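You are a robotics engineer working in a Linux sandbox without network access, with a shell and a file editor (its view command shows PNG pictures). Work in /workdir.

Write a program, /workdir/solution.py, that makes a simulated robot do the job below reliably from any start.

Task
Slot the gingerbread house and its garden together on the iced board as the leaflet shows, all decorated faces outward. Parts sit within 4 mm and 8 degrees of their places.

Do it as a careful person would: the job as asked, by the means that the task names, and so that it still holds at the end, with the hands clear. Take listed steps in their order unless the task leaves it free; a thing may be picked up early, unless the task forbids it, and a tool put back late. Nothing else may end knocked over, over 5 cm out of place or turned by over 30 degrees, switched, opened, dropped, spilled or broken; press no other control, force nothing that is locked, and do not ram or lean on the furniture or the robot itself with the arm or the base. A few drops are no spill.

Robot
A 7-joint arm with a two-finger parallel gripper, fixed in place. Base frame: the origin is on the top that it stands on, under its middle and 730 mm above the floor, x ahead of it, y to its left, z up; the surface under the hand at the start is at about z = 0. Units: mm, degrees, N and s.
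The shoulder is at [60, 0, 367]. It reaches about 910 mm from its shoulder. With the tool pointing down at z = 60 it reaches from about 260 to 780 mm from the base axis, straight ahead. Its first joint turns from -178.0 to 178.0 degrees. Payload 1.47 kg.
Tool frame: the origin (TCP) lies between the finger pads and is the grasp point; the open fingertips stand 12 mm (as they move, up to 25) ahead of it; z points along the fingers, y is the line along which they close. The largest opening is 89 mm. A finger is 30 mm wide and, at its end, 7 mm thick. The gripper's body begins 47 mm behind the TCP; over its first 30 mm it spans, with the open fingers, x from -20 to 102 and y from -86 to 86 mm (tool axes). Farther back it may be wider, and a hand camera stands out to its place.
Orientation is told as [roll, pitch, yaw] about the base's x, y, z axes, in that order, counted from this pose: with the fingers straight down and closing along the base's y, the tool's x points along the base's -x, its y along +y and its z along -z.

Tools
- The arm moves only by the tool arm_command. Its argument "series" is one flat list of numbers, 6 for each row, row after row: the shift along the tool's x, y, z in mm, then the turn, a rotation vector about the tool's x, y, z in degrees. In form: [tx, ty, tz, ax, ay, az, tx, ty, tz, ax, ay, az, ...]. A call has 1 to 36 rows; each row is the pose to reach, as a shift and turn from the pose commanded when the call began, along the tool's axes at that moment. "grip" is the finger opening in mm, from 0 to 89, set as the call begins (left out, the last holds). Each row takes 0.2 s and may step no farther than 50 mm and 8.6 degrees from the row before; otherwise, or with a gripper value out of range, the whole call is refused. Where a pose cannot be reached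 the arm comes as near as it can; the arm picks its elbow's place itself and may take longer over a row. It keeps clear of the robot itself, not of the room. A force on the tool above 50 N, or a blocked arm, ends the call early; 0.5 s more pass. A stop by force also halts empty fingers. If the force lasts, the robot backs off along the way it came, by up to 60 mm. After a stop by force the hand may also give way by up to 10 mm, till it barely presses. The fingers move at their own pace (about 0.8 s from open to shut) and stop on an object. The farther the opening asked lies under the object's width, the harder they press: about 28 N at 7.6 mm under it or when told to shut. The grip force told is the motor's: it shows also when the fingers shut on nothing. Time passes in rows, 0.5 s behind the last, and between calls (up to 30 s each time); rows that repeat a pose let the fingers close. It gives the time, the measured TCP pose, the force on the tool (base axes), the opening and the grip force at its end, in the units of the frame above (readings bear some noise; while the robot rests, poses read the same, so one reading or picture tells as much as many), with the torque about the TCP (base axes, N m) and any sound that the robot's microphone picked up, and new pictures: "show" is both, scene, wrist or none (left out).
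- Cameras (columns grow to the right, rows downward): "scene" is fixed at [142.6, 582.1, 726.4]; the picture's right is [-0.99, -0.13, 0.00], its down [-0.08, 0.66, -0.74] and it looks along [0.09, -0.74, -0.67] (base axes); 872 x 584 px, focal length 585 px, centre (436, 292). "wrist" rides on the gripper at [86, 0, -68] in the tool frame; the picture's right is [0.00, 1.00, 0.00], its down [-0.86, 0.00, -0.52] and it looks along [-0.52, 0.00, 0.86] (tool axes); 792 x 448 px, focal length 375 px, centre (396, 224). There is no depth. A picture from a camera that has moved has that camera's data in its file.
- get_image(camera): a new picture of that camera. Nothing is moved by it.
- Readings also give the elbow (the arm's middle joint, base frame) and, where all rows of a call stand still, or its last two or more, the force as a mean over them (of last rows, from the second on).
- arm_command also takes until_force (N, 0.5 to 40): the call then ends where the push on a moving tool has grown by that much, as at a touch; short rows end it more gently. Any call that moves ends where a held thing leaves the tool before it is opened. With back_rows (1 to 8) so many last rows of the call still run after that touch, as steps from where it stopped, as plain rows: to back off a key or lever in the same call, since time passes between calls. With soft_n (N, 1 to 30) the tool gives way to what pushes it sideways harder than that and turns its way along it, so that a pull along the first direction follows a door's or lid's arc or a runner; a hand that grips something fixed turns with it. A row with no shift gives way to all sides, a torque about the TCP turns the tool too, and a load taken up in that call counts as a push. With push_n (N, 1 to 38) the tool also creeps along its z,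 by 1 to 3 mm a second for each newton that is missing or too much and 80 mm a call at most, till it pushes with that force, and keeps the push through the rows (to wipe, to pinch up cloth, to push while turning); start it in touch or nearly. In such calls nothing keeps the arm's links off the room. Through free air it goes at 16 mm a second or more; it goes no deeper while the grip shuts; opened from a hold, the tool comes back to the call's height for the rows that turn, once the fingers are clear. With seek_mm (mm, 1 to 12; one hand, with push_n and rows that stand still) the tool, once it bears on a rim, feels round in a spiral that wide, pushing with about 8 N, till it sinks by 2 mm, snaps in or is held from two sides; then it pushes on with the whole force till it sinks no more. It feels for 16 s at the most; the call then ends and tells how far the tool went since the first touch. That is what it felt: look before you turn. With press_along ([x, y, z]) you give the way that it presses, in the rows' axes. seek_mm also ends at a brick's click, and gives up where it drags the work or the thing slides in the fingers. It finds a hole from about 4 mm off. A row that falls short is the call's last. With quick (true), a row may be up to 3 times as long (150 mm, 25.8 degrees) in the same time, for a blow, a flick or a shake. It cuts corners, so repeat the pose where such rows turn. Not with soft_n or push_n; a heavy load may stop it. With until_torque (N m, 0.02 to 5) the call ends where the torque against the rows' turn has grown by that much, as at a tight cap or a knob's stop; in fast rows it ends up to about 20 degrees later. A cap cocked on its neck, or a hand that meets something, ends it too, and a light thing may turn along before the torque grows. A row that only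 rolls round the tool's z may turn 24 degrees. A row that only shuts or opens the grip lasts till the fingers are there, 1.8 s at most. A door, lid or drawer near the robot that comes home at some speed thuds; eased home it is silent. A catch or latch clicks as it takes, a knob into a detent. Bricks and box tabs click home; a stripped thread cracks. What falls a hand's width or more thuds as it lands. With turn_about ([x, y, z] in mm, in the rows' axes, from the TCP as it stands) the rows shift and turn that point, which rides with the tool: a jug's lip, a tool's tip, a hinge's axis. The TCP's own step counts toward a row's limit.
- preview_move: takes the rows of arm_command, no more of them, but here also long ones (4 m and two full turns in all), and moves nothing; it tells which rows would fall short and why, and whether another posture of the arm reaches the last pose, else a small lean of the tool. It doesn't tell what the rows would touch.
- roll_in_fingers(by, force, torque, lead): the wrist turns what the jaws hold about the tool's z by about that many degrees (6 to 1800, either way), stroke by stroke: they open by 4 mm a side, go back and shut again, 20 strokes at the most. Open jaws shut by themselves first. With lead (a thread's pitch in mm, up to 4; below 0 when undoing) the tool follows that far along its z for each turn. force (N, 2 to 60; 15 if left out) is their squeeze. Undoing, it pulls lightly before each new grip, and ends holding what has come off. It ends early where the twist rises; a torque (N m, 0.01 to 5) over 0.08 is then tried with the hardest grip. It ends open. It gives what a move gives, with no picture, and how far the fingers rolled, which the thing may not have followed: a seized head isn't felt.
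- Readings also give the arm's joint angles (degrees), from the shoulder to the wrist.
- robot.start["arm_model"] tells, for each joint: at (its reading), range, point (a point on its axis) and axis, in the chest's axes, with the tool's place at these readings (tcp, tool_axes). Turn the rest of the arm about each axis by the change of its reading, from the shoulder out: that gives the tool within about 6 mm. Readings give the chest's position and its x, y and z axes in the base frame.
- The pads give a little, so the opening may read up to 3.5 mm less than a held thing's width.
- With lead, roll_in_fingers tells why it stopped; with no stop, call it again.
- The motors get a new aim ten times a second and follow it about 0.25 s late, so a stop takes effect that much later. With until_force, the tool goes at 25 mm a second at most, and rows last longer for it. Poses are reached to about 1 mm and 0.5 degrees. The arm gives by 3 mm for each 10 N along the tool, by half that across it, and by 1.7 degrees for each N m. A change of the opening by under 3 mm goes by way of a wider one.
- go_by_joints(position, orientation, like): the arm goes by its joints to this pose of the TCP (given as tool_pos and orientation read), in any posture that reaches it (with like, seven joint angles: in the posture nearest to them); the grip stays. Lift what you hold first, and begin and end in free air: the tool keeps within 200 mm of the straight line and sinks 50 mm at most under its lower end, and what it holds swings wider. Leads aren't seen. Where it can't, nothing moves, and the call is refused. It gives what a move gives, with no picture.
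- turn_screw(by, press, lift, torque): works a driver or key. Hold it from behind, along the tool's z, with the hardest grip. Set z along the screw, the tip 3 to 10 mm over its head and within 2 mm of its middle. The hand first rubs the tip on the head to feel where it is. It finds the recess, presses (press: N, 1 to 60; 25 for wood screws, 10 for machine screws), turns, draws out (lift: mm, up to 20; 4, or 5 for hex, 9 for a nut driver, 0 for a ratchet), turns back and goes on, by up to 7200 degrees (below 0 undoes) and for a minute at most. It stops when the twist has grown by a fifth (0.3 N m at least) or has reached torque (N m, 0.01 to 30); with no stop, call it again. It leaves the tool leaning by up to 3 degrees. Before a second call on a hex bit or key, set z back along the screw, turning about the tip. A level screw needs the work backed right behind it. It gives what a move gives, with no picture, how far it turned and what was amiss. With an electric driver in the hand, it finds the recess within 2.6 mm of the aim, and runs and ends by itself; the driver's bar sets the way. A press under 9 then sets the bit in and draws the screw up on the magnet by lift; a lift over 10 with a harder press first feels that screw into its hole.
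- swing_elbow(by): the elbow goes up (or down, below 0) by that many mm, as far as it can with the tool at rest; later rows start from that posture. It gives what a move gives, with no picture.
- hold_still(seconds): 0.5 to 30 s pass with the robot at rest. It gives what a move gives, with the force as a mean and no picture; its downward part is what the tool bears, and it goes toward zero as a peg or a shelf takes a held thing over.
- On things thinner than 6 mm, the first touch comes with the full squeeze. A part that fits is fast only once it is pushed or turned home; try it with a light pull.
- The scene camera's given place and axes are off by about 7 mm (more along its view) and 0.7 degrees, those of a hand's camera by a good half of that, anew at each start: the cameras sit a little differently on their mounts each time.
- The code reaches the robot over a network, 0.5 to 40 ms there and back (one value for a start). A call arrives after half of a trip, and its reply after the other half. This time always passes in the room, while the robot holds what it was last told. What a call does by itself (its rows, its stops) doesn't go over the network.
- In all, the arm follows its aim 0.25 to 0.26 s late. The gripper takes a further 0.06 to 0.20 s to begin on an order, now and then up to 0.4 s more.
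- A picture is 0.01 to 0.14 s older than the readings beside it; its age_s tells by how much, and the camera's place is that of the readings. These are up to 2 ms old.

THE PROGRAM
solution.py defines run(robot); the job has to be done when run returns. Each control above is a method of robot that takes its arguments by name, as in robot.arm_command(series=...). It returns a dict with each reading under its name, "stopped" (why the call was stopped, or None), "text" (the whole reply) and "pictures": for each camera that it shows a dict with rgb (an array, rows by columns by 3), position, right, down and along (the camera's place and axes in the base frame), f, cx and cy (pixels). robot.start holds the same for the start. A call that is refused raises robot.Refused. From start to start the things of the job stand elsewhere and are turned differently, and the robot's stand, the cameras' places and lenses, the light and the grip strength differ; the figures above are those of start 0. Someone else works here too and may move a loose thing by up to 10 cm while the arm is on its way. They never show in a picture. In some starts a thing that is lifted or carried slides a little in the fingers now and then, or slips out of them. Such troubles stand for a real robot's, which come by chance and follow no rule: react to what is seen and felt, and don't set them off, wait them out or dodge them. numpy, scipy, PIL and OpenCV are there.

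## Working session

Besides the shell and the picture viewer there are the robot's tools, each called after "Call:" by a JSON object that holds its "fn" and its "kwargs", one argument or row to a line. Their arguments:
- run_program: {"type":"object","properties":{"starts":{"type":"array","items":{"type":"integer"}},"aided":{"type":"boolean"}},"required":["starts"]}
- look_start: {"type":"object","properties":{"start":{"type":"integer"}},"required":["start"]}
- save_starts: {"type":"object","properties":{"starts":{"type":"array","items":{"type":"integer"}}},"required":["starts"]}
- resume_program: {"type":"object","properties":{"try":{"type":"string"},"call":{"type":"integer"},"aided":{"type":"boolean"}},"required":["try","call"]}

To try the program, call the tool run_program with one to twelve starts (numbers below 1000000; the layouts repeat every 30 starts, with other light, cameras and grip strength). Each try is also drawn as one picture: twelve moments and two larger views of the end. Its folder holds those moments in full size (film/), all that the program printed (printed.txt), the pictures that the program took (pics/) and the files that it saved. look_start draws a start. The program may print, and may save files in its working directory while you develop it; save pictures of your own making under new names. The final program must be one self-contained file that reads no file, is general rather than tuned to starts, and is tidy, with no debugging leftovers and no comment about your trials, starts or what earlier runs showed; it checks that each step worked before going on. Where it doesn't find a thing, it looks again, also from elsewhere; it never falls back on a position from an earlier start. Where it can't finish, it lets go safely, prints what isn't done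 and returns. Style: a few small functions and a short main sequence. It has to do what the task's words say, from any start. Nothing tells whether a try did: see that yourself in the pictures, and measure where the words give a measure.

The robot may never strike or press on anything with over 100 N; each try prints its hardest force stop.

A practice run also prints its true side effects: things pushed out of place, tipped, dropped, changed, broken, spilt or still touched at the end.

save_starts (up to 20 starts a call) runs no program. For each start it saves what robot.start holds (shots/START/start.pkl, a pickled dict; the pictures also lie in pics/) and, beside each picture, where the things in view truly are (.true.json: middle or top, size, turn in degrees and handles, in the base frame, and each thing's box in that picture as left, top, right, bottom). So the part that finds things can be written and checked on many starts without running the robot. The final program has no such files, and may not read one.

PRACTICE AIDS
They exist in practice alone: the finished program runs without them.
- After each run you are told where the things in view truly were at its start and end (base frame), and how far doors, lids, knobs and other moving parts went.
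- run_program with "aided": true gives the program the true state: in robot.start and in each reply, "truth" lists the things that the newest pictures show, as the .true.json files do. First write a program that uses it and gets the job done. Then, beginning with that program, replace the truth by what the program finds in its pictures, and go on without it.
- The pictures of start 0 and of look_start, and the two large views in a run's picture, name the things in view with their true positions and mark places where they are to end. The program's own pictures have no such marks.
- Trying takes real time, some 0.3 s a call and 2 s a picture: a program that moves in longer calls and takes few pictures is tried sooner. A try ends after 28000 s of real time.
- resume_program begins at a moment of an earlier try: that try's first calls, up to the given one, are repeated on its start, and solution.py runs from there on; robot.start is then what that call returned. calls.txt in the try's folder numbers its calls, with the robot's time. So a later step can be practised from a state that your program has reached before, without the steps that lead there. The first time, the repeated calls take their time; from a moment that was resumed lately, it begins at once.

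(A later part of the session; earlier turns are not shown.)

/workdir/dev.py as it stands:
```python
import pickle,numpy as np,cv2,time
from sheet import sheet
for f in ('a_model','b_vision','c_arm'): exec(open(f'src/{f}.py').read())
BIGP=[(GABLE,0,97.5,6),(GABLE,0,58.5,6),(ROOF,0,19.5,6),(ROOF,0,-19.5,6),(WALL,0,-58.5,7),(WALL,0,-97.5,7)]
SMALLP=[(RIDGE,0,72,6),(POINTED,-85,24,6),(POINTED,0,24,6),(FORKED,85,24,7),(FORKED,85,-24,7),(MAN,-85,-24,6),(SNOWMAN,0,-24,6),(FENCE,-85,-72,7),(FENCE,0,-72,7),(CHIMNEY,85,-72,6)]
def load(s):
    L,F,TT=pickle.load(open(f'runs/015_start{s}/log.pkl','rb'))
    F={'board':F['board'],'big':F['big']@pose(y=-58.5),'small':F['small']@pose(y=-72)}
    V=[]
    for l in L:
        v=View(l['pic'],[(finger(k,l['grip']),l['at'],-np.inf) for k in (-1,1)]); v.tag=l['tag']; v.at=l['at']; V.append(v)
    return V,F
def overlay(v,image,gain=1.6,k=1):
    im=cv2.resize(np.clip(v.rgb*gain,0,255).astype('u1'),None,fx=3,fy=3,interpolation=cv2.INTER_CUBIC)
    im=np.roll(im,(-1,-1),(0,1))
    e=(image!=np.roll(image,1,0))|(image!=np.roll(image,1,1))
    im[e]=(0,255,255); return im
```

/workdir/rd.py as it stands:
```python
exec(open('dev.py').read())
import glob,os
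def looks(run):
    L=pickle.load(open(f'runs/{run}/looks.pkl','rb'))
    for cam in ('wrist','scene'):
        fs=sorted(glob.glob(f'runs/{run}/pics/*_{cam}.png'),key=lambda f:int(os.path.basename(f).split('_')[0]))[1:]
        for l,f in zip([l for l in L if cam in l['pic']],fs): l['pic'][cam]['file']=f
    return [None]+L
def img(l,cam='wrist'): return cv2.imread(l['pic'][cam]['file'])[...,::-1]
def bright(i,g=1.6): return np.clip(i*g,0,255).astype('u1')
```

Call:
{"fn": "run_program", "kwargs": {
  "starts": [227,234,214,211,212,213,215,216,218,222,228,230]
}}

```text
start 227: the program ran to its end; ended at 557 s after 418 calls; force stops 0; side effects: none; picture: runs/040_start227/film.png
truly, at the start (base frame, mm): iced board middle [405.0, 73.0, 10.0], turned -139.0 degrees; ridge biscuit middle [287.0, -291.0, 36.0], turned -119.0 degrees; door gable middle [689.0, 231.0, 63.0], turned -135.0 degrees; window gable middle [717.0, 204.0, 63.0], turned -135.0 degrees; chimney biscuit middle [120.0, -295.0, 36.0], turned -119.0 degrees; gingerbread man middle [245.0, -170.0, 44.0], turned -119.0 degrees; snowman biscuit middle [203.0, -244.0, 45.0], turned -119.0 degrees; wall biscuit middle [579.0, 342.0, 43.0], turned -135.0 degrees; roof biscuit middle [634.0, 287.0, 56.0], turned -135.0 degrees; forked tree biscuit middle [162.0, -318.0, 47.0], turned -119.0 degrees; pointed tree biscuit middle [287.0, -193.0, 51.0], turned -119.0 degrees; fence biscuit middle [203.0, -146.0, 30.0], turned -119.0 degrees; wall biscuit middle [607.0, 314.0, 43.0], turned -135.0 degrees; roof biscuit middle [662.0, 259.0, 56.0], turned -135.0 degrees; forked tree biscuit middle [204.0, -342.0, 47.0], turned -119.0 degrees; pointed tree biscuit middle [245.0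, -268.0, 51.0], turned -119.0 degrees
truly, at the end (base frame, mm): iced board middle [405.0, 73.0, 10.0], turned -139.0 degrees; ridge biscuit middle [425.0, 51.0, 137.0], turned -48.0 degrees; door gable middle [395.0, 84.0, 76.0], turned -139.0 degrees; window gable middle [455.0, 17.0, 76.0], turned 41.0 degrees; chimney biscuit middle [120.0, -295.0, 36.0], turned -119.0 degrees; gingerbread man middle [245.0, -170.0, 44.0], turned -119.0 degrees; snowman biscuit middle [203.0, -244.0, 45.0], turned -119.0 degrees; wall biscuit middle [459.0, 80.0, 44.0], turned 131.0 degrees; roof biscuit middle [631.0, 292.0, 56.0], turned -135.0 degrees; forked tree biscuit middle [162.0, -318.0, 47.0], turned -119.0 degrees; pointed tree biscuit middle [287.0, -193.0, 51.0], turned -119.0 degrees; fence biscuit middle [203.0, -146.0, 30.0], turned -119.0 degrees; wall biscuit middle [391.0, 21.0, 44.0], turned -48.0 degrees; roof biscuit middle [391.0, 22.0, 100.0], turned -48.0 degrees; forked tree biscuit middle [204.0, -342.0, 47.0], turned -119.0 degrees; pointed tree biscuit middle [245.0, -268.0, 51.0], turned -119.0 degrees
Trying again: the fingers met something above the left roof
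Trying again: the fingers met something above the left roof
Not finished: the fingers met something above the left roof.
Not done: the left roof
Not done: the chimney
Not done: the left forked tree
Not done: the right forked tree
Not done: the left pointed tree
Not done: the right pointed tree
Not done: the left fence
Not done: the right fence
Not done: the gingerbread man
Not done: the snowman
cpu 7 clock 557.5 last:  549.3 c413 #50   there -

start 234: the program ran to its end; ended at 865 s after 798 calls; force stops 0; side effects: none; picture: runs/040_start234/film.png
truly, at the start (base frame, mm): iced board middle [266.0, 342.0, 10.0], turned -86.0 degrees; ridge biscuit middle [404.0, -7.0, 36.0], turned -86.0 degrees; door gable middle [271.0, 638.0, 63.0], turned -83.0 degrees; window gable middle [309.0, 643.0, 63.0], turned -83.0 degrees; chimney biscuit middle [267.0, -103.0, 36.0], turned -86.0 degrees; gingerbread man middle [302.0, 70.0, 44.0], turned -86.0 degrees; snowman biscuit middle [309.0, -15.0, 45.0], turned -86.0 degrees; wall biscuit middle [116.0, 621.0, 43.0], turned -83.0 degrees; roof biscuit middle [193.0, 630.0, 56.0], turned -83.0 degrees; forked tree biscuit middle [315.0, -99.0, 47.0], turned -86.0 degrees; pointed tree biscuit middle [350.0, 74.0, 51.0], turned -86.0 degrees; fence biscuit middle [254.0, 66.0, 30.0], turned -86.0 degrees; wall biscuit middle [154.0, 625.0, 43.0], turned -83.0 degrees; roof biscuit middle [232.0, 634.0, 56.0], turned -83.0 degrees; forked tree biscuit middle [363.0, -96.0, 47.0], turned -86.0 degrees; pointed tree biscuit middle [357.0, -11.0, 51.0], turned -86.0 degrees
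truly, at the end (base frame, mm): iced board middle [266.0, 342.0, 10.0], turned -86.0 degrees; ridge biscuit middle [296.0, 343.0, 137.0], turned 4.0 degrees; door gable middle [251.0, 340.0, 76.0], turned -86.0 degrees; window gable middle [341.0, 347.0, 76.0], turned 94.0 degrees; chimney biscuit middle [267.0, -103.0, 36.0], turned -86.0 degrees; gingerbread man middle [302.0, 70.0, 44.0], turned -86.0 degrees; snowman biscuit middle [309.0, -15.0, 45.0], turned -86.0 degrees; wall biscuit middle [293.0, 389.0, 44.0], turned -176.0 degrees; roof biscuit middle [293.0, 388.0, 100.0], turned -176.0 degrees; forked tree biscuit middle [315.0, -99.0, 47.0], turned -86.0 degrees; pointed tree biscuit middle [350.0, 74.0, 51.0], turned -86.0 degrees; wall biscuit middle [299.0, 299.0, 44.0], turned 4.0 degrees; roof biscuit middle [299.0, 300.0, 100.0], turned 4.0 degrees; forked tree biscuit middle [363.0, -96.0, 47.0], turned -86.0 degrees; pointed tree biscuit middle [357.0, -11.0, 51.0], turned -86.0 degrees; large biscuit holder middle [212.0, 632.0, 9.0], turned -83.0 degrees
Trying again: the small rack is too near the arm, and cannot be slid back
Trying again: the small rack is too near the arm, and cannot be slid back
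Not finished: the small rack is too near the arm, and cannot be slid back.
Not done: the chimney
Not done: the left forked tree
Not done: the right forked tree
Not done: the left pointed tree
Not done: the right pointed tree
Not done: the left fence
Not done: the right fence
Not done: the gingerbread man
Not done: the snowman
cpu 10 clock 864.8 last:  864.0 c791 #55   SHORT arm_command [108.20 28.60 6.00 163.00 71.70 -67.70 64.90] arm can: row 1 (row 1: the arm would meet the robot's body; short by

start 214: the program ran to its end; ended at 1329 s after 988 calls; force stops 0; side effects: none; picture: runs/040_start214/film.png
truly, at the start (base frame, mm): iced board middle [248.0, 240.0, 10.0], turned -88.0 degrees; ridge biscuit middle [386.0, -117.0, 36.0], turned -104.0 degrees; door gable middle [328.0, 560.0, 63.0], turned -90.0 degrees; window gable middle [367.0, 560.0, 63.0], turned -90.0 degrees; chimney biscuit middle [225.0, -163.0, 36.0], turned -104.0 degrees; gingerbread man middle [314.0, -11.0, 44.0], turned -104.0 degrees; snowman biscuit middle [293.0, -93.0, 45.0], turned -104.0 degrees; wall biscuit middle [172.0, 560.0, 43.0], turned -90.0 degrees; roof biscuit middle [250.0, 560.0, 56.0], turned -90.0 degrees; forked tree biscuit middle [272.0, -175.0, 47.0], turned -104.0 degrees; pointed tree biscuit middle [361.0, -22.0, 51.0], turned -104.0 degrees; fence biscuit middle [268.0, 1.0, 30.0], turned -104.0 degrees; wall biscuit middle [211.0, 560.0, 43.0], turned -90.0 degrees; roof biscuit middle [289.0, 560.0, 56.0], turned -90.0 degrees; forked tree biscuit middle [318.0, -187.0, 47.0], turned -104.0 degrees; pointed tree biscuit middle [340.0, -105.0, 51.0], turned -104.0 degrees
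truly, at the end (base frame, mm): iced board middle [272.0, 241.0, 10.0], turned -82.0 degrees; ridge biscuit middle [301.0, 245.0, 137.0], turned 8.0 degrees; door gable middle [257.0, 240.0, 76.0], turned -82.0 degrees; window gable middle [346.0, 251.0, 76.0], turned 97.0 degrees; chimney biscuit middle [301.0, 245.0, 165.0], turned -82.0 degrees; gingerbread man middle [185.0, 271.0, 46.0], turned -82.0 degrees; snowman biscuit middle [197.0, 189.0, 47.0], turned -82.0 degrees; wall biscuit middle [295.0, 290.0, 44.0], turned -173.0 degrees; roof biscuit middle [296.0, 289.0, 100.0], turned -173.0 degrees; forked tree biscuit middle [318.0, 125.0, 48.0], turned -82.0 degrees; pointed tree biscuit middle [286.0, 366.0, 64.0], turned 8.0 degrees; fence biscuit middle [175.0, 344.0, 31.0], turned -82.0 degrees; roof biscuit middle [307.0, 201.0, 100.0], turned 7.0 degrees; forked tree biscuit middle [285.0, 366.0, 48.0], turned -82.0 degrees; pointed tree biscuit middle [318.0, 124.0, 64.0], turned 7.0 degrees; fence biscuit middle [206.0, 116.0, 31.0], turned 98.0 degrees
cpu 14 clock 1328.6 last: 1328.6 c987 #115   find again board 0.90 [1.37 0.41 -0.03]

start 211: the program ran to its end; ended at 1462 s after 1089 calls; force stops 0; side effects: none; picture: runs/040_start211/film.png
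truly, at the start (base frame, mm): iced board middle [278.0, 28.0, 10.0], turned -88.0 degrees; ridge biscuit middle [276.0, -286.0, 36.0], turned -87.0 degrees; door gable middle [291.0, 312.0, 63.0], turned -92.0 degrees; chimney biscuit middle [137.0, -380.0, 36.0], turned -87.0 degrees; gingerbread man middle [175.0, -207.0, 44.0], turned -87.0 degrees; snowman biscuit middle [180.0, -292.0, 45.0], turned -87.0 degrees; wall biscuit middle [135.0, 317.0, 43.0], turned -92.0 degrees; roof biscuit middle [213.0, 314.0, 56.0], turned -92.0 degrees; forked tree biscuit middle [185.0, -377.0, 47.0], turned -87.0 degrees; pointed tree biscuit middle [223.0, -204.0, 51.0], turned -87.0 degrees; fence biscuit middle [127.0, -210.0, 30.0], turned -87.0 degrees; wall biscuit middle [174.0, 316.0, 43.0], turned -92.0 degrees; roof biscuit middle [252.0, 313.0, 56.0], turned -92.0 degrees; forked tree biscuit middle [233.0, -374.0, 47.0], turned -87.0 degrees; pointed tree biscuit middle [228.0, -289.0, 51.0], turned -87.0 degrees; fence biscuit middle [132.0, -295.0, 30.0], turned -87.0 degrees
truly, at the end (base frame, mm): iced board middle [287.0, 28.0, 10.0], turned -90.0 degrees; ridge biscuit middle [317.0, 28.0, 137.0], turned 0.0 degrees; door gable middle [272.0, 29.0, 76.0], turned -90.0 degrees; window gable middle [362.0, 28.0, 76.0], turned 90.0 degrees; chimney biscuit middle [317.0, 29.0, 165.0], turned -90.0 degrees; gingerbread man middle [204.0, 70.0, 46.0], turned -90.0 degrees; snowman biscuit middle [205.0, -14.0, 47.0], turned -90.0 degrees; wall biscuit middle [317.0, 73.0, 44.0], turned -180.0 degrees; roof biscuit middle [317.0, 73.0, 100.0], turned 180.0 degrees; forked tree biscuit middle [317.0, -94.0, 48.0], turned -90.0 degrees; pointed tree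 biscuit middle [317.0, 149.0, 64.0], turned 0.0 degrees; fence biscuit middle [204.0, 143.0, 31.0], turned 90.0 degrees; wall biscuit middle [317.0, -17.0, 44.0], turned 0.0 degrees; roof biscuit middle [316.0, -16.0, 100.0], turned 0.0 degrees; forked tree biscuit middle [317.0, 150.0, 48.0], turned 90.0 degrees; pointed tree biscuit middle [317.0, -94.0, 64.0], turned 0.0 degrees
cpu 16 clock 1462.2 last: 1462.2 c1086 #123   find again board 0.88 [-0.36 -0.52 0.05]

start 212: the program ran to its end; ended at 1378 s after 1053 calls; force stops 0; side effects: none; picture: runs/040_start212/film.png
truly, at the start (base frame, mm): iced board middle [282.0, 51.0, 10.0], turned -87.0 degrees; ridge biscuit middle [417.0, -303.0, 36.0], turned -79.0 degrees; door gable middle [296.0, 334.0, 63.0], turned -87.0 degrees; window gable middle [334.0, 336.0, 63.0], turned -87.0 degrees; chimney biscuit middle [291.0, -413.0, 36.0], turned -79.0 degrees; gingerbread man middle [307.0, -237.0, 44.0], turned -79.0 degrees; snowman biscuit middle [323.0, -320.0, 45.0], turned -79.0 degrees; wall biscuit middle [140.0, 326.0, 43.0], turned -87.0 degrees; roof biscuit middle [218.0, 330.0, 56.0], turned -87.0 degrees; forked tree biscuit middle [339.0, -404.0, 47.0], turned -79.0 degrees; pointed tree biscuit middle [354.0, -228.0, 51.0], turned -79.0 degrees; fence biscuit middle [260.0, -246.0, 30.0], turned -79.0 degrees; wall biscuit middle [179.0, 328.0, 43.0], turned -87.0 degrees; roof biscuit middle [257.0, 332.0, 56.0], turned -87.0 degrees; forked tree biscuit middle [386.0, -395.0, 47.0], turned -79.0 degrees; pointed tree biscuit middle [370.0, -312.0, 51.0], turned -79.0 degrees
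truly, at the end (base frame, mm): iced board middle [290.0, 51.0, 10.0], turned -89.0 degrees; ridge biscuit middle [320.0, 52.0, 137.0], turned 1.0 degrees; door gable middle [274.0, 51.0, 76.0], turned -89.0 degrees; window gable middle [364.0, 52.0, 76.0], turned 91.0 degrees; chimney biscuit middle [319.0, 52.0, 165.0], turned -89.0 degrees; gingerbread man middle [207.0, 91.0, 46.0], turned -89.0 degrees; snowman biscuit middle [208.0, 7.0, 47.0], turned -90.0 degrees; wall biscuit middle [318.0, 96.0, 44.0], turned -179.0 degrees; roof biscuit middle [318.0, 96.0, 100.0], turned -179.0 degrees; forked tree biscuit middle [322.0, -71.0, 48.0], turned -89.0 degrees; pointed tree biscuit middle [318.0, 174.0, 64.0], turned 1.0 degrees; fence biscuit middle [206.0, 164.0, 31.0], turned -89.0 degrees; wall biscuit middle [320.0, 6.0, 44.0], turned 1.0 degrees; roof biscuit middle [320.0, 7.0, 100.0], turned 1.0 degrees; forked tree biscuit middle [318.0, 173.0, 48.0], turned -89.0 degrees; pointed tree biscuit middle [322.0, -71.0, 64.0], turned 1.0 degrees
cpu 13 clock 1378.1 last: 1378.1 c1052 #114   find again board 0.85 [-0.58 -0.51 0.37]

start 213: the program ran to its end; ended at 1383 s after 1026 calls; force stops 0; side effects: none; picture: runs/040_start213/film.png
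truly, at the start (base frame, mm): iced board middle [279.0, 40.0, 10.0], turned -98.0 degrees; ridge biscuit middle [298.0, -321.0, 36.0], turned -82.0 degrees; door gable middle [286.0, 350.0, 63.0], turned -89.0 degrees; window gable middle [325.0, 351.0, 63.0], turned -89.0 degrees; chimney biscuit middle [168.0, -426.0, 36.0], turned -82.0 degrees; gingerbread man middle [191.0, -251.0, 44.0], turned -82.0 degrees; snowman biscuit middle [203.0, -335.0, 45.0], turned -82.0 degrees; roof biscuit middle [208.0, 349.0, 56.0], turned -89.0 degrees; forked tree biscuit middle [216.0, -419.0, 47.0], turned -82.0 degrees; pointed tree biscuit middle [239.0, -244.0, 51.0], turned -82.0 degrees; fence biscuit middle [144.0, -257.0, 30.0], turned -82.0 degrees; wall biscuit middle [169.0, 348.0, 43.0], turned -89.0 degrees; roof biscuit middle [247.0, 349.0, 56.0], turned -89.0 degrees; forked tree biscuit middle [263.0, -412.0, 47.0], turned -82.0 degrees; pointed tree biscuit middle [251.0, -328.0, 51.0], turned -82.0 degrees; fence biscuit middle [156.0, -342.0, 30.0], turned -82.0 degrees
truly, at the end (base frame, mm): iced board middle [293.0, 39.0, 10.0], turned -93.0 degrees; ridge biscuit middle [323.0, 37.0, 137.0], turned -3.0 degrees; door gable middle [278.0, 39.0, 76.0], turned -93.0 degrees; window gable middle [368.0, 35.0, 76.0], turned 87.0 degrees; chimney biscuit middle [323.0, 37.0, 165.0], turned -93.0 degrees; gingerbread man middle [214.0, 85.0, 46.0], turned -94.0 degrees; snowman biscuit middle [209.0, 1.0, 47.0], turned -94.0 degrees; wall biscuit middle [326.0, 82.0, 44.0], turned 177.0 degrees; roof biscuit middle [326.0, 81.0, 100.0], turned 177.0 degrees; forked tree biscuit middle [316.0, -85.0, 48.0], turned -93.0 degrees; pointed tree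 biscuit middle [330.0, 159.0, 64.0], turned -3.0 degrees; fence biscuit middle [219.0, 158.0, 31.0], turned 87.0 degrees; wall biscuit middle [320.0, -8.0, 44.0], turned -3.0 degrees; roof biscuit middle [320.0, -7.0, 100.0], turned -3.0 degrees; forked tree biscuit middle [330.0, 158.0, 48.0], turned 87.0 degrees; pointed tree biscuit middle [316.0, -84.0, 64.0], turned -3.0 degrees
cpu 13 clock 1383.2 last: 1383.2 c1023 #112   find again board 0.95 [0.23 0.13 0.07]

start 215: the program ran to its end; ended at 1526 s after 1186 calls; force stops 0; side effects: none; picture: runs/040_start215/film.png
truly, at the start (base frame, mm): iced board middle [264.0, 34.0, 10.0], turned -99.0 degrees; ridge biscuit middle [295.0, -304.0, 36.0], turned -73.0 degrees; door gable middle [339.0, 362.0, 63.0], turned -79.0 degrees; window gable middle [377.0, 369.0, 63.0], turned -79.0 degrees; chimney biscuit middle [183.0, -428.0, 36.0], turned -73.0 degrees; gingerbread man middle [178.0, -252.0, 44.0], turned -73.0 degrees; snowman biscuit middle [204.0, -333.0, 45.0], turned -73.0 degrees; wall biscuit middle [185.0, 332.0, 43.0], turned -79.0 degrees; roof biscuit middle [262.0, 347.0, 56.0], turned -79.0 degrees; forked tree biscuit middle [229.0, -414.0, 47.0], turned -73.0 degrees; pointed tree biscuit middle [224.0, -237.0, 51.0], turned -73.0 degrees; fence biscuit middle [132.0, -266.0, 30.0], turned -73.0 degrees; wall biscuit middle [224.0, 340.0, 43.0], turned -79.0 degrees; roof biscuit middle [300.0, 354.0, 56.0], turned -79.0 degrees; forked tree biscuit middle [275.0, -400.0, 47.0], turned -73.0 degrees; pointed tree biscuit middle [249.0, -319.0, 51.0], turned -73.0 degrees
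truly, at the end (base frame, mm): iced board middle [289.0, 33.0, 10.0], turned -91.0 degrees; ridge biscuit middle [319.0, 34.0, 137.0], turned 0.0 degrees; door gable middle [274.0, 34.0, 76.0], turned -91.0 degrees; window gable middle [364.0, 33.0, 76.0], turned 89.0 degrees; chimney biscuit middle [319.0, 34.0, 165.0], turned -91.0 degrees; gingerbread man middle [207.0, 76.0, 46.0], turned -91.0 degrees; snowman biscuit middle [206.0, -8.0, 47.0], turned -91.0 degrees; wall biscuit middle [319.0, 78.0, 44.0], turned 179.0 degrees; roof biscuit middle [320.0, 78.0, 100.0], turned 179.0 degrees; forked tree biscuit middle [318.0, -89.0, 48.0], turned -91.0 degrees; pointed tree biscuit middle [321.0, 156.0, 64.0], turned -1.0 degrees; fence biscuit middle [208.0, 149.0, 31.0], turned 89.0 degrees; wall biscuit middle [318.0, -12.0, 44.0], turned -1.0 degrees; roof biscuit middle [318.0, -11.0, 100.0], turned -1.0 degrees; forked tree biscuit middle [321.0, 155.0, 48.0], turned 89.0 degrees; pointed tree biscuit middle [318.0, -89.0, 64.0], turned 0.0 degrees
cpu 14 clock 1526.3 last: 1526.3 c1184 #115   find again board 0.88 [-0.29 0.41 -0.04]

start 216: the program ran to its end; ended at 1388 s after 1064 calls; force stops 0; side effects: none; picture: runs/040_start216/film.png
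truly, at the start (base frame, mm): iced board middle [251.0, 251.0, 10.0], turned -88.0 degrees; ridge biscuit middle [393.0, -129.0, 36.0], turned -101.0 degrees; door gable middle [363.0, 533.0, 63.0], turned -93.0 degrees; window gable middle [402.0, 531.0, 63.0], turned -93.0 degrees; chimney biscuit middle [235.0, -184.0, 36.0], turned -101.0 degrees; gingerbread man middle [316.0, -27.0, 44.0], turned -101.0 degrees; snowman biscuit middle [299.0, -110.0, 45.0], turned -101.0 degrees; wall biscuit middle [207.0, 541.0, 43.0], turned -93.0 degrees; roof biscuit middle [285.0, 537.0, 56.0], turned -93.0 degrees; forked tree biscuit middle [282.0, -193.0, 47.0], turned -101.0 degrees; pointed tree biscuit middle [363.0, -36.0, 51.0], turned -101.0 degrees; fence biscuit middle [269.0, -17.0, 30.0], turned -101.0 degrees; wall biscuit middle [246.0, 539.0, 43.0], turned -93.0 degrees; roof biscuit middle [324.0, 535.0, 56.0], turned -93.0 degrees; forked tree biscuit middle [329.0, -203.0, 47.0], turned -101.0 degrees; pointed tree biscuit middle [346.0, -120.0, 51.0], turned -101.0 degrees
truly, at the end (base frame, mm): iced board middle [269.0, 252.0, 10.0], turned -82.0 degrees; ridge biscuit middle [299.0, 256.0, 137.0], turned 8.0 degrees; door gable middle [255.0, 249.0, 76.0], turned -82.0 degrees; window gable middle [343.0, 262.0, 76.0], turned 98.0 degrees; chimney biscuit middle [300.0, 256.0, 165.0], turned -82.0 degrees; gingerbread man middle [182.0, 282.0, 46.0], turned -82.0 degrees; snowman biscuit middle [194.0, 199.0, 47.0], turned -82.0 degrees; wall biscuit middle [292.0, 301.0, 44.0], turned -172.0 degrees; roof biscuit middle [292.0, 300.0, 100.0], turned -172.0 degrees; forked tree biscuit middle [317.0, 136.0, 48.0], turned -82.0 degrees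; pointed tree biscuit middle [282.0, 377.0, 64.0], turned 8.0 degrees; fence biscuit middle [171.0, 354.0, 31.0], turned 98.0 degrees; wall biscuit middle [305.0, 212.0, 44.0], turned 8.0 degrees; roof biscuit middle [306.0, 212.0, 100.0], turned 8.0 degrees; forked tree biscuit middle [282.0, 377.0, 48.0], turned -82.0 degrees; pointed tree biscuit middle [317.0, 136.0, 64.0], turned 8.0 degrees
cpu 13 clock 1388.1 last: 1388.1 c1063 #111   find again board 0.87 [0.51 0.04 -0.01]

start 218: the program ran to its end; ended at 967 s after 908 calls; force stops 0; side effects: none; picture: runs/040_start218/film.png
truly, at the start (base frame, mm): iced board middle [252.0, 331.0, 10.0], turned -83.0 degrees; ridge biscuit middle [373.0, 4.0, 36.0], turned -76.0 degrees; door gable middle [305.0, 662.0, 63.0], turned -93.0 degrees; window gable middle [344.0, 660.0, 63.0], turned -93.0 degrees; chimney biscuit middle [253.0, -113.0, 36.0], turned -76.0 degrees; gingerbread man middle [260.0, 64.0, 44.0], turned -76.0 degrees; snowman biscuit middle [280.0, -19.0, 45.0], turned -76.0 degrees; wall biscuit middle [149.0, 669.0, 43.0], turned -93.0 degrees; roof biscuit middle [227.0, 665.0, 56.0], turned -93.0 degrees; forked tree biscuit middle [300.0, -101.0, 47.0], turned -76.0 degrees; pointed tree biscuit middle [307.0, 75.0, 51.0], turned -76.0 degrees; fence biscuit middle [213.0, 53.0, 30.0], turned -76.0 degrees; wall biscuit middle [188.0, 667.0, 43.0], turned -93.0 degrees; roof biscuit middle [266.0, 663.0, 56.0], turned -93.0 degrees; forked tree biscuit middle [346.0, -90.0, 47.0], turned -76.0 degrees; pointed tree biscuit middle [327.0, -7.0, 51.0], turned -76.0 degrees
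truly, at the end (base frame, mm): iced board middle [252.0, 331.0, 10.0], turned -83.0 degrees; ridge biscuit middle [282.0, 334.0, 137.0], turned 7.0 degrees; door gable middle [237.0, 328.0, 76.0], turned -83.0 degrees; window gable middle [327.0, 340.0, 76.0], turned 97.0 degrees; gingerbread man middle [260.0, 64.0, 44.0], turned -76.0 degrees; snowman biscuit middle [280.0, -19.0, 45.0], turned -76.0 degrees; wall biscuit middle [277.0, 379.0, 44.0], turned -173.0 degrees; roof biscuit middle [277.0, 378.0, 100.0], turned -173.0 degrees; pointed tree biscuit middle [307.0, 75.0, 51.0], turned -76.0 degrees; fence biscuit middle [213.0, 53.0, 30.0], turned -76.0 degrees; wall biscuit middle [287.0, 290.0, 44.0], turned 7.0 degrees; roof biscuit middle [287.0, 290.0, 100.0], turned 7.0 degrees; forked tree biscuit middle [346.0, -90.0, 47.0], turned -76.0 degrees; pointed tree biscuit middle [327.0, -7.0, 51.0], turned -76.0 degrees; fence biscuit middle [233.0, -30.0, 30.0], turned -76.0 degrees; large biscuit holder middle [246.0, 664.0, 9.0], turned -93.0 degrees
Trying again: the small rack is too near the arm, and cannot be slid back
Trying again: the small rack is too near the arm, and cannot be slid back
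Not finished: the small rack is too near the arm, and cannot be slid back.
Not done: the chimney
Not done: the left forked tree
Not done: the right forked tree
Not done: the left pointed tree
Not done: the right pointed tree
Not done: the left fence
Not done: the right fence
Not done: the gingerbread man
Not done: the snowman
cpu 10 clock 966.6 last:  965.9 c901 #56   SHORT arm_command [107.00 41.00 8.70 162.60 67.80 -74.90 75.10] arm can: row 1 (row 1: the arm would meet the robot's body; short by

start 222: the program ran to its end; ended at 770 s after 581 calls; force stops 0; side effects: none; picture: runs/040_start222/film.png
truly, at the start (base frame, mm): iced board middle [267.0, 221.0, 10.0], turned -89.0 degrees; ridge biscuit middle [342.0, -138.0, 36.0], turned -110.0 degrees; door gable middle [235.0, 546.0, 63.0], turned -88.0 degrees; window gable middle [274.0, 548.0, 63.0], turned -88.0 degrees; chimney biscuit middle [177.0, -168.0, 36.0], turned -110.0 degrees; gingerbread man middle [281.0, -25.0, 44.0], turned -110.0 degrees; snowman biscuit middle [252.0, -105.0, 45.0], turned -110.0 degrees; wall biscuit middle [79.0, 541.0, 43.0], turned -88.0 degrees; roof biscuit middle [157.0, 543.0, 56.0], turned -88.0 degrees; forked tree biscuit middle [223.0, -185.0, 47.0], turned -110.0 degrees; pointed tree biscuit middle [326.0, -41.0, 51.0], turned -110.0 degrees; fence biscuit middle [236.0, -9.0, 30.0], turned -110.0 degrees; wall biscuit middle [118.0, 542.0, 43.0], turned -88.0 degrees; roof biscuit middle [196.0, 545.0, 56.0], turned -88.0 degrees; forked tree biscuit middle [268.0, -201.0, 47.0], turned -110.0 degrees; pointed tree biscuit middle [297.0, -121.0, 51.0], turned -110.0 degrees
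truly, at the end (base frame, mm): iced board middle [267.0, 221.0, 10.0], turned -89.0 degrees; ridge biscuit middle [296.0, 222.0, 137.0], turned 1.0 degrees; door gable middle [252.0, 221.0, 76.0], turned -89.0 degrees; window gable middle [341.0, 222.0, 76.0], turned 91.0 degrees; chimney biscuit middle [296.0, 222.0, 165.0], turned -89.0 degrees; gingerbread man middle [281.0, -25.0, 44.0], turned -110.0 degrees; snowman biscuit middle [252.0, -105.0, 45.0], turned -110.0 degrees; wall biscuit middle [296.0, 267.0, 44.0], turned -179.0 degrees; roof biscuit middle [296.0, 266.0, 100.0], turned -179.0 degrees; forked tree biscuit middle [223.0, -185.0, 47.0], turned -110.0 degrees; pointed tree biscuit middle [326.0, -41.0, 51.0], turned -110.0 degrees; fence biscuit middle [236.0, -9.0, 30.0], turned -110.0 degrees; wall biscuit middle [297.0, 177.0, 44.0], turned 1.0 degrees; roof biscuit middle [297.0, 177.0, 100.0], turned 1.0 degrees; forked tree biscuit middle [268.0, -201.0, 47.0], turned -110.0 degrees; pointed tree biscuit middle [297.0, -121.0, 51.0], turned -110.0 degrees
Not finished: the chimney is not seen where it was put.
Not done: the chimney
Not done: the left forked tree
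Not done: the right forked tree
Not done: the left pointed tree
Not done: the right pointed tree
Not done: the left fence
Not done: the right fence
Not done: the gingerbread man
Not done: the snowman
cpu 8 clock 770.1 last:  766.5 c577 #70   placed - False

start 228: the program ran to its end; ended at 1426 s after 1052 calls; force stops 0; side effects: none; picture: runs/040_start228/film.png
truly, at the start (base frame, mm): iced board middle [260.0, -50.0, 10.0], turned -94.0 degrees; ridge biscuit middle [355.0, -387.0, 36.0], turned -69.0 degrees; door gable middle [376.0, 246.0, 63.0], turned -85.0 degrees; window gable middle [415.0, 250.0, 63.0], turned -85.0 degrees; chimney biscuit middle [251.0, -518.0, 36.0], turned -69.0 degrees; gingerbread man middle [236.0, -342.0, 44.0], turned -69.0 degrees; snowman biscuit middle [266.0, -421.0, 45.0], turned -69.0 degrees; wall biscuit middle [220.0, 233.0, 43.0], turned -85.0 degrees; roof biscuit middle [298.0, 239.0, 56.0], turned -85.0 degrees; forked tree biscuit middle [296.0, -500.0, 47.0], turned -69.0 degrees; pointed tree biscuit middle [280.0, -325.0, 51.0], turned -69.0 degrees; fence biscuit middle [191.0, -359.0, 30.0], turned -69.0 degrees; wall biscuit middle [259.0, 236.0, 43.0], turned -85.0 degrees; roof biscuit middle [337.0, 243.0, 56.0], turned -85.0 degrees; forked tree biscuit middle [341.0, -483.0, 47.0], turned -69.0 degrees; pointed tree biscuit middle [311.0, -404.0, 51.0], turned -69.0 degrees
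truly, at the end (base frame, mm): iced board middle [273.0, -51.0, 10.0], turned -96.0 degrees; ridge biscuit middle [303.0, -55.0, 137.0], turned -6.0 degrees; door gable middle [257.0, -50.0, 76.0], turned -96.0 degrees; window gable middle [347.0, -60.0, 76.0], turned 84.0 degrees; chimney biscuit middle [302.0, -55.0, 165.0], turned -96.0 degrees; gingerbread man middle [196.0, 0.0, 46.0], turned -96.0 degrees; snowman biscuit middle [187.0, -84.0, 47.0], turned -96.0 degrees; wall biscuit middle [307.0, -10.0, 44.0], turned 174.0 degrees; roof biscuit middle [306.0, -11.0, 100.0], turned 174.0 degrees; forked tree biscuit middle [289.0, -175.0, 48.0], turned -96.0 degrees; pointed tree biscuit middle [316.0, 67.0, 64.0], turned -6.0 degrees; fence biscuit middle [204.0, 72.0, 31.0], turned -97.0 degrees; wall biscuit middle [297.0, -99.0, 44.0], turned -6.0 degrees; roof biscuit middle [297.0, -99.0, 100.0], turned -6.0 degrees; forked tree biscuit middle [316.0, 67.0, 48.0], turned 84.0 degrees; pointed tree biscuit middle [289.0, -175.0, 64.0], turned -6.0 degrees
cpu 16 clock 1425.8 last: 1425.8 c1050 #123   find again board 0.86 [0.27 -0.00 -0.41]

start 230: the program ran to its end; ended at 1456 s after 1105 calls; force stops 0; side effects: none; picture: runs/040_start230/film.png
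truly, at the start (base frame, mm): iced board middle [253.0, 230.0, 10.0], turned -84.0 degrees; ridge biscuit middle [359.0, -170.0, 36.0], turned -120.0 degrees; door gable middle [262.0, 520.0, 63.0], turned -90.0 degrees; window gable middle [301.0, 520.0, 63.0], turned -90.0 degrees; chimney biscuit middle [192.0, -172.0, 36.0], turned -120.0 degrees; gingerbread man middle [318.0, -49.0, 44.0], turned -120.0 degrees; snowman biscuit middle [276.0, -122.0, 45.0], turned -120.0 degrees; wall biscuit middle [106.0, 520.0, 43.0], turned -90.0 degrees; roof biscuit middle [184.0, 520.0, 56.0], turned -90.0 degrees; forked tree biscuit middle [233.0, -196.0, 47.0], turned -120.0 degrees; pointed tree biscuit middle [360.0, -73.0, 51.0], turned -120.0 degrees; fence biscuit middle [277.0, -25.0, 30.0], turned -120.0 degrees; wall biscuit middle [145.0, 520.0, 43.0], turned -90.0 degrees; roof biscuit middle [223.0, 520.0, 56.0], turned -90.0 degrees; forked tree biscuit middle [275.0, -220.0, 47.0], turned -120.0 degrees; pointed tree biscuit middle [317.0, -146.0, 51.0], turned -120.0 degrees
truly, at the end (base frame, mm): iced board middle [273.0, 233.0, 10.0], turned -82.0 degrees; ridge biscuit middle [302.0, 237.0, 137.0], turned 8.0 degrees; door gable middle [258.0, 231.0, 76.0], turned -82.0 degrees; window gable middle [347.0, 243.0, 76.0], turned 98.0 degrees; chimney biscuit middle [302.0, 237.0, 165.0], turned -82.0 degrees; gingerbread man middle [186.0, 262.0, 46.0], turned -82.0 degrees; snowman biscuit middle [197.0, 179.0, 47.0], turned -82.0 degrees; roof biscuit middle [296.0, 281.0, 100.0], turned -172.0 degrees; forked tree biscuit middle [320.0, 116.0, 48.0], turned -82.0 degrees; pointed tree biscuit middle [284.0, 358.0, 64.0], turned 8.0 degrees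; fence biscuit middle [176.0, 335.0, 31.0], turned -82.0 degrees; roof biscuit middle [308.0, 193.0, 100.0], turned 8.0 degrees; forked tree biscuit middle [285.0, 358.0, 48.0], turned -82.0 degrees; pointed tree biscuit middle [319.0, 116.0, 64.0], turned 8.0 degrees; fence biscuit middle [209.0, 107.0, 31.0], turned -82.0 degrees; gingerbread house leaflet middle [604.0, 315.0, 133.0], turned -83.0 degrees
cpu 15 clock 1455.6 last: 1455.6 c1103 #117   find again board 0.94 [-0.01 -0.52 0.44]
```

```bash
cd /workdir; grep -v -E "sight|pinch|grasp|there|high" runs/040_start227/log.txt | tail -42 | cut -c1-200; echo; grep -E "sight|high|there" runs/040_start227/log.txt | tail -14 | cut -c1-200
```

```text
  53.4 c42 #9 survey [0.25 -1.96 5.23 0.11 0.27 -0.16] [0.92 0.85 0.93]
  58.6 c48 #9 left wall plan 0 lean [-0.00 0.00]
  89.2 c73 #13   held - 3.30
  97.6 c76 #13   feel [0.67 -0.21] 22 23
 101.5 c80 #14   placed - True
 106.6 c86 #14 right wall plan 0 lean [-0.00 0.00]
 159.9 c129 #18   held - 3.30
 168.4 c132 #18   feel [0.59 0.40] 20 23
 172.7 c136 #19   placed - True
 178.5 c142 #19 window gable plan 0 lean [5.00 0.00]
 215.8 c169 #23   held - 4.50
 239.2 c174 #23   feel [-0.15 -0.60] 91 93
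 243.3 c178 #24   placed - True
 249.7 c184 #24 door gable plan 0 lean [-0.00 0.00]
 277.1 c204 #28   held - 4.10
 300.7 c209 #28   feel [0.60 0.54] 91 93
 304.6 c213 #29   placed - True
 308.6 c219 #29 ridge plan 0 lean [20.00 0.00]
 361.7 c267 #33   held - 4.50
 370.3 c270 #33   feel [0.22 1.14] 22 41
 376.9 c273 #33   feel [0.69 -1.10] 39 41
 380.8 c277 #34   placed - True
 387.9 c285 #34 right roof plan 0 lean [33.00 0.00]
 433.4 c329 #37   shift -
 452.1 c334 #38   leg [22 330 671 -29 0 203] -6.20 3.90
 454.2 c336 #39   leg [8 330 671 -29 0 252] -6.80 4.50
 456.5 c338 #40   leg [-6 330 671 -29 0 301] -6.90 4.00
 458.9 c340 #41   leg [-6 577 569 -29 -60 301] -7.30 4.70
 469.9 c344 #43   held - 4.40
 469.9 c345 #43   droop - -7.20
 478.1 c351 #43   hook True 4.27 4.00
 486.8 c353 #43   feel [-1.29 0.77] 28 31
 494.0 c358 #44   placed - True
 505.3 c367 #44   PREVIEW 30 (row 30: the arm would meet the robot's body; short by 20.0 mm and 0.0 degr
 505.3 c370 #44 left roof plan 0 lean [33.00 0.00]
 505.3 c372 #44 left roof plan 0 lean [-5.00 0.00]
 525.2 c385 #46   PREVIEW 30 (row 30: the arm would meet the robot's body; short by 20.0 mm and 0.0 degr
 525.2 c388 #46 left roof plan 0 lean [33.00 0.00]
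 525.2 c390 #46 left roof plan 0 lean [-5.00 0.00]
 543.1 c403 #48   PREVIEW 30 (row 30: the arm would meet the robot's body; short by 19.0 mm and 0.0 degr
 543.1 c406 #48 left roof plan 0 lean [33.00 0.00]
 543.1 c408 #48 left roof plan 0 lean [-5.00 0.00]

 391.7 c288 #35   high large rack True 0.98
 393.8 c290 #36   sight large rack 0.96 [0.32 0.06 0.06]
 393.8 c290 #36   there -
 464.4 c342 #42   high board True 0.71
 469.9 c344 #43   sight board 0.95 [-0.76 0.76 -0.04]
 510.0 c375 #45   high large rack True 0.72
 513.4 c377 #46   sight large rack 0.60 [-0.72 -1.15 0.58]
 513.4 c377 #46   there -
 529.4 c393 #47   high large rack True 0.66
 531.3 c395 #48   sight large rack 0.64 [-0.40 -0.22 0.15]
 531.3 c395 #48   there -
 547.3 c411 #49   high large rack True 0.68
 549.3 c413 #50   sight large rack 0.63 [0.24 -0.06 -0.10]
 549.3 c413 #50   there -
```

```bash
cd /workdir && for s in 234 218; do echo == $s; n=$(grep -n "placed" runs/040_start$s/log.txt | tail -1 | cut -d: -f1); sed -n "$((n-6)),$((n+14))p" runs/040_start$s/log.txt | cut -c1-240; done; echo == 222; tail -16 runs/040_start222/log.txt | cut -c1-200
```

```text
== 234
 811.7 c634 #54   droop - -12.30
 820.1 c640 #54   hook True 3.77 3.40
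 824.7 c642 #54   feel [0.12 -0.12] 8 31
 827.9 c645 #54   feel [-0.62 -0.02] 6 31
 835.7 c648 #54   feel [0.88 -0.32] 29 31
 841.2 c652 #54   SHORT arm_command [108.20 28.50 6.00 163.10 71.70 -67.60 64.80] arm can: row 1 (row 1: the arm would meet the robot's body; short by 10.0 mm and 0.0 degrees) joints allow a turn about the tool's z of: [0.0, -10.0] chest po
 843.0 c653 #55   placed - True
 843.0 c654 #55   SHORT arm_command [108.20 28.60 6.10 163.00 71.70 -67.70 64.90] arm can: row 1 (row 1: the arm would meet the robot's body; short by 38.0 mm and 0.0 degrees) joints allow a turn about the tool's z of: [0.0, -10.0] chest po
 843.8 c654 #55   REFUSED go_by_joints it found no way there; nothing moved
 843.8 c655 #55   SHORT arm_command [108.20 28.60 6.10 163.00 71.70 -67.70 64.90] arm can: row 1 (row 1: the arm would meet the robot's body; short by 26.0 mm and 7.0 degrees) joints allow a turn about the tool's z of: [0.0, -10.0] chest po
 844.6 c656 #55   PREVIEW 18 (row 1: the arm would meet the robot's body; short by 102.0 mm and 7.0 degr
 844.6 c657 #55   PREVIEW 19 (row 1: the arm would meet the robot's body; short by 102.0 mm and 7.0 degr
 844.6 c658 #55   PREVIEW 19 (row 1: the arm would meet the robot's body; short by 102.0 mm and 7.0 degr
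 844.6 c659 #55   PREVIEW 18 (row 1: the arm would meet the robot's body; short by 102.0 mm and 7.0 degr
 844.6 c660 #55   PREVIEW 30 (row 1: the arm would meet the robot's body; short by 101.0 mm and 7.0 degr
 844.6 c661 #55   PREVIEW 18 (row 1: the arm would meet the robot's body; short by 100.0 mm and 14.0 deg
 844.6 c662 #55   PREVIEW 18 (row 1: the arm would meet the robot's body; short by 101.0 mm and 15.0 deg
 844.6 c663 #55   PREVIEW 18 (row 1: the arm would meet the robot's body; short by 100.0 mm and 14.0 deg
 844.6 c664 #55   PREVIEW 30 (row 1: the arm would meet the robot's body; short by 102.0 mm and 6.0 degr
 844.6 c665 #55   PREVIEW 18 (row 1: the arm would meet the robot's body; short by 101.0 mm and 15.0 deg
 844.6 c666 #55   PREVIEW 18 (row 1: the arm would meet the robot's body; short by 100.0 mm and 12.0 deg
== 218
 923.6 c749 #55   held - 3.40
 923.6 c750 #55   droop - -13.00
 932.0 c756 #55   hook True 3.43 3.00
 940.8 c758 #55   feel [0.60 -0.26] 29 31
 944.7 c761 #55   SHORT arm_command [107.00 41.20 8.70 162.60 67.70 -75.00 75.20] arm can: row 3 (row 3: the arm would meet the robot's body; short by 8.0 mm and 0.0 degrees) joints allow a turn about the tool's z of: [0.0, 0.0] chest posit
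 945.8 c762 #55   SHORT arm_command [107.00 41.30 8.70 162.50 67.70 -75.00 75.20] arm can: row 1 (row 1: the arm would meet the robot's body; short by 30.0 mm and 0.0 degrees) joints allow a turn about the tool's z of: [0.0, 0.0] chest posi
 947.3 c763 #56   placed - True
 947.3 c764 #56   SHORT arm_command [107.00 41.30 8.70 162.50 67.70 -75.00 75.20] arm can: row 1 (row 1: the arm would meet the robot's body; short by 40.0 mm and 0.0 degrees) joints allow a turn about the tool's z of: [0.0, 0.0] chest posi
 948.0 c764 #56   REFUSED go_by_joints it found no way there; nothing moved
 948.0 c765 #56   SHORT arm_command [107.00 41.30 8.70 162.50 67.70 -75.00 75.20] arm can: row 1 (row 1: the arm would meet the robot's body; short by 26.0 mm and 7.0 degrees) joints allow a turn about the tool's z of: [0.0, 0.0] chest posi
 948.8 c766 #56   PREVIEW 31 (row 1: the arm would meet the robot's body; short by 142.0 mm and 7.0 degr
 948.8 c767 #56   PREVIEW 18 (row 1: the arm would meet the robot's body; short by 142.0 mm and 7.0 degr
 948.8 c768 #56   PREVIEW 18 (row 1: the arm would meet the robot's body; short by 142.0 mm and 7.0 degr
 948.8 c769 #56   PREVIEW 31 (row 1: the arm would meet the robot's body; short by 142.0 mm and 7.0 degr
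 948.8 c770 #56   PREVIEW 31 (row 1: the arm would meet the robot's body; short by 141.0 mm and 7.0 degr
 948.8 c771 #56   PREVIEW 17 (row 1: the arm would meet the robot's body; short by 137.0 mm and 13.0 deg
 948.8 c772 #56   PREVIEW 31 (row 1: the arm would meet the robot's body; short by 141.0 mm and 7.0 degr
 948.8 c773 #56   PREVIEW 19 (row 1: the arm would meet the robot's body; short by 137.0 mm and 13.0 deg
 948.8 c774 #56   PREVIEW 30 (row 1: the arm would meet the robot's body; short by 143.0 mm and 6.0 degr
 948.8 c775 #56   PREVIEW 31 (row 1: the arm would meet the robot's body; short by 141.0 mm and 7.0 degr
 948.8 c776 #56   PREVIEW 31 (row 1: the arm would meet the robot's body; short by 143.0 mm and 6.0 degr
== 222
 672.7 c503 #62   placed - True
 681.2 c510 #62 chimney plan 0 lean [10.00 0.00]
 686.6 c513 #62   REFUSED go_by_joints it found no way there; nothing moved
 689.0 c515 #63   high small rack True 0.97
 691.1 c517 #64   sight small rack 0.88 [0.19 -0.31 -0.10]
 691.1 c517 #64   there -
 696.3 c520 #64   pinch 8.0/0.2 7.7/0.1 8.1/0.1 8.5/0.1 8.5/3.1 8.0/0.2 8.2/2.4 8.0/0.0 8.1/0.1 8.4/0.1 8.0/3.2
 715.8 c542 #64   grasp [0.13 0.59 -0.57 0.11 -0.10 -0.06] 3.20
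 724.9 c548 #65   high board True 0.93
 726.4 c550 #66   sight board 0.83 [-0.11 -1.33 0.11]
 726.4 c550 #66   held - 3.20
 741.3 c554 #66   feel [-0.49 -0.19] 51 53
 745.4 c558 #67   placed - False
 751.1 c564 #68   placed - False
 757.4 c570 #69   placed - False
 766.5 c577 #70   placed - False
```

```bash
cd /workdir && cat v1.py; python3 v1.py runs/040_start227 35,44,45,49 2>&1 | tail -3; cp v/a.png v/a1.png; python3 v1.py runs/040_start222 66,67,68,69 2>&1 | tail -3; ls runs/040_start222/pics | head -5
```

```text
import sys
exec(open('rd.py').read())
L=looks(sys.argv[1]); idx=[int(a) for a in sys.argv[2].split(',')]
sheet([bright(img(L[i]),1.3) for i in idx],'v/a.png',cols=2,scale=float(sys.argv[3]) if len(sys.argv)>3 else 1)
    L=looks(sys.argv[1]); idx=[int(a) for a in sys.argv[2].split(',')]
  File "<string>", line 4, in looks
FileNotFoundError: [Errno 2] No such file or directory: 'runs/runs/040_start227/looks.pkl'
    L=looks(sys.argv[1]); idx=[int(a) for a in sys.argv[2].split(',')]
  File "<string>", line 4, in looks
FileNotFoundError: [Errno 2] No such file or directory: 'runs/runs/040_start222/looks.pkl'
000_scene.json
000_scene.png
000_wrist.json
000_wrist.png
007_wrist.json
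```

```bash
cd /workdir && cat rd.py; python3 v1.py 040_start227 35,36,44,45 2>&1 | tail -3; cp v/a.png v/a1.png; python3 v1.py 040_start222 66,67,68,69 2>&1 | tail -3
```

```text
exec(open('dev.py').read())
import glob,os
def looks(run):
    L=pickle.load(open(f'runs/{run}/looks.pkl','rb'))
    for cam in ('wrist','scene'):
        fs=sorted(glob.glob(f'runs/{run}/pics/*_{cam}.png'),key=lambda f:int(os.path.basename(f).split('_')[0]))[1:]
        for l,f in zip([l for l in L if cam in l['pic']],fs): l['pic'][cam]['file']=f
    return [None]+L
def img(l,cam='wrist'): return cv2.imread(l['pic'][cam]['file'])[...,::-1]
def bright(i,g=1.6): return np.clip(i*g,0,255).astype('u1')
```

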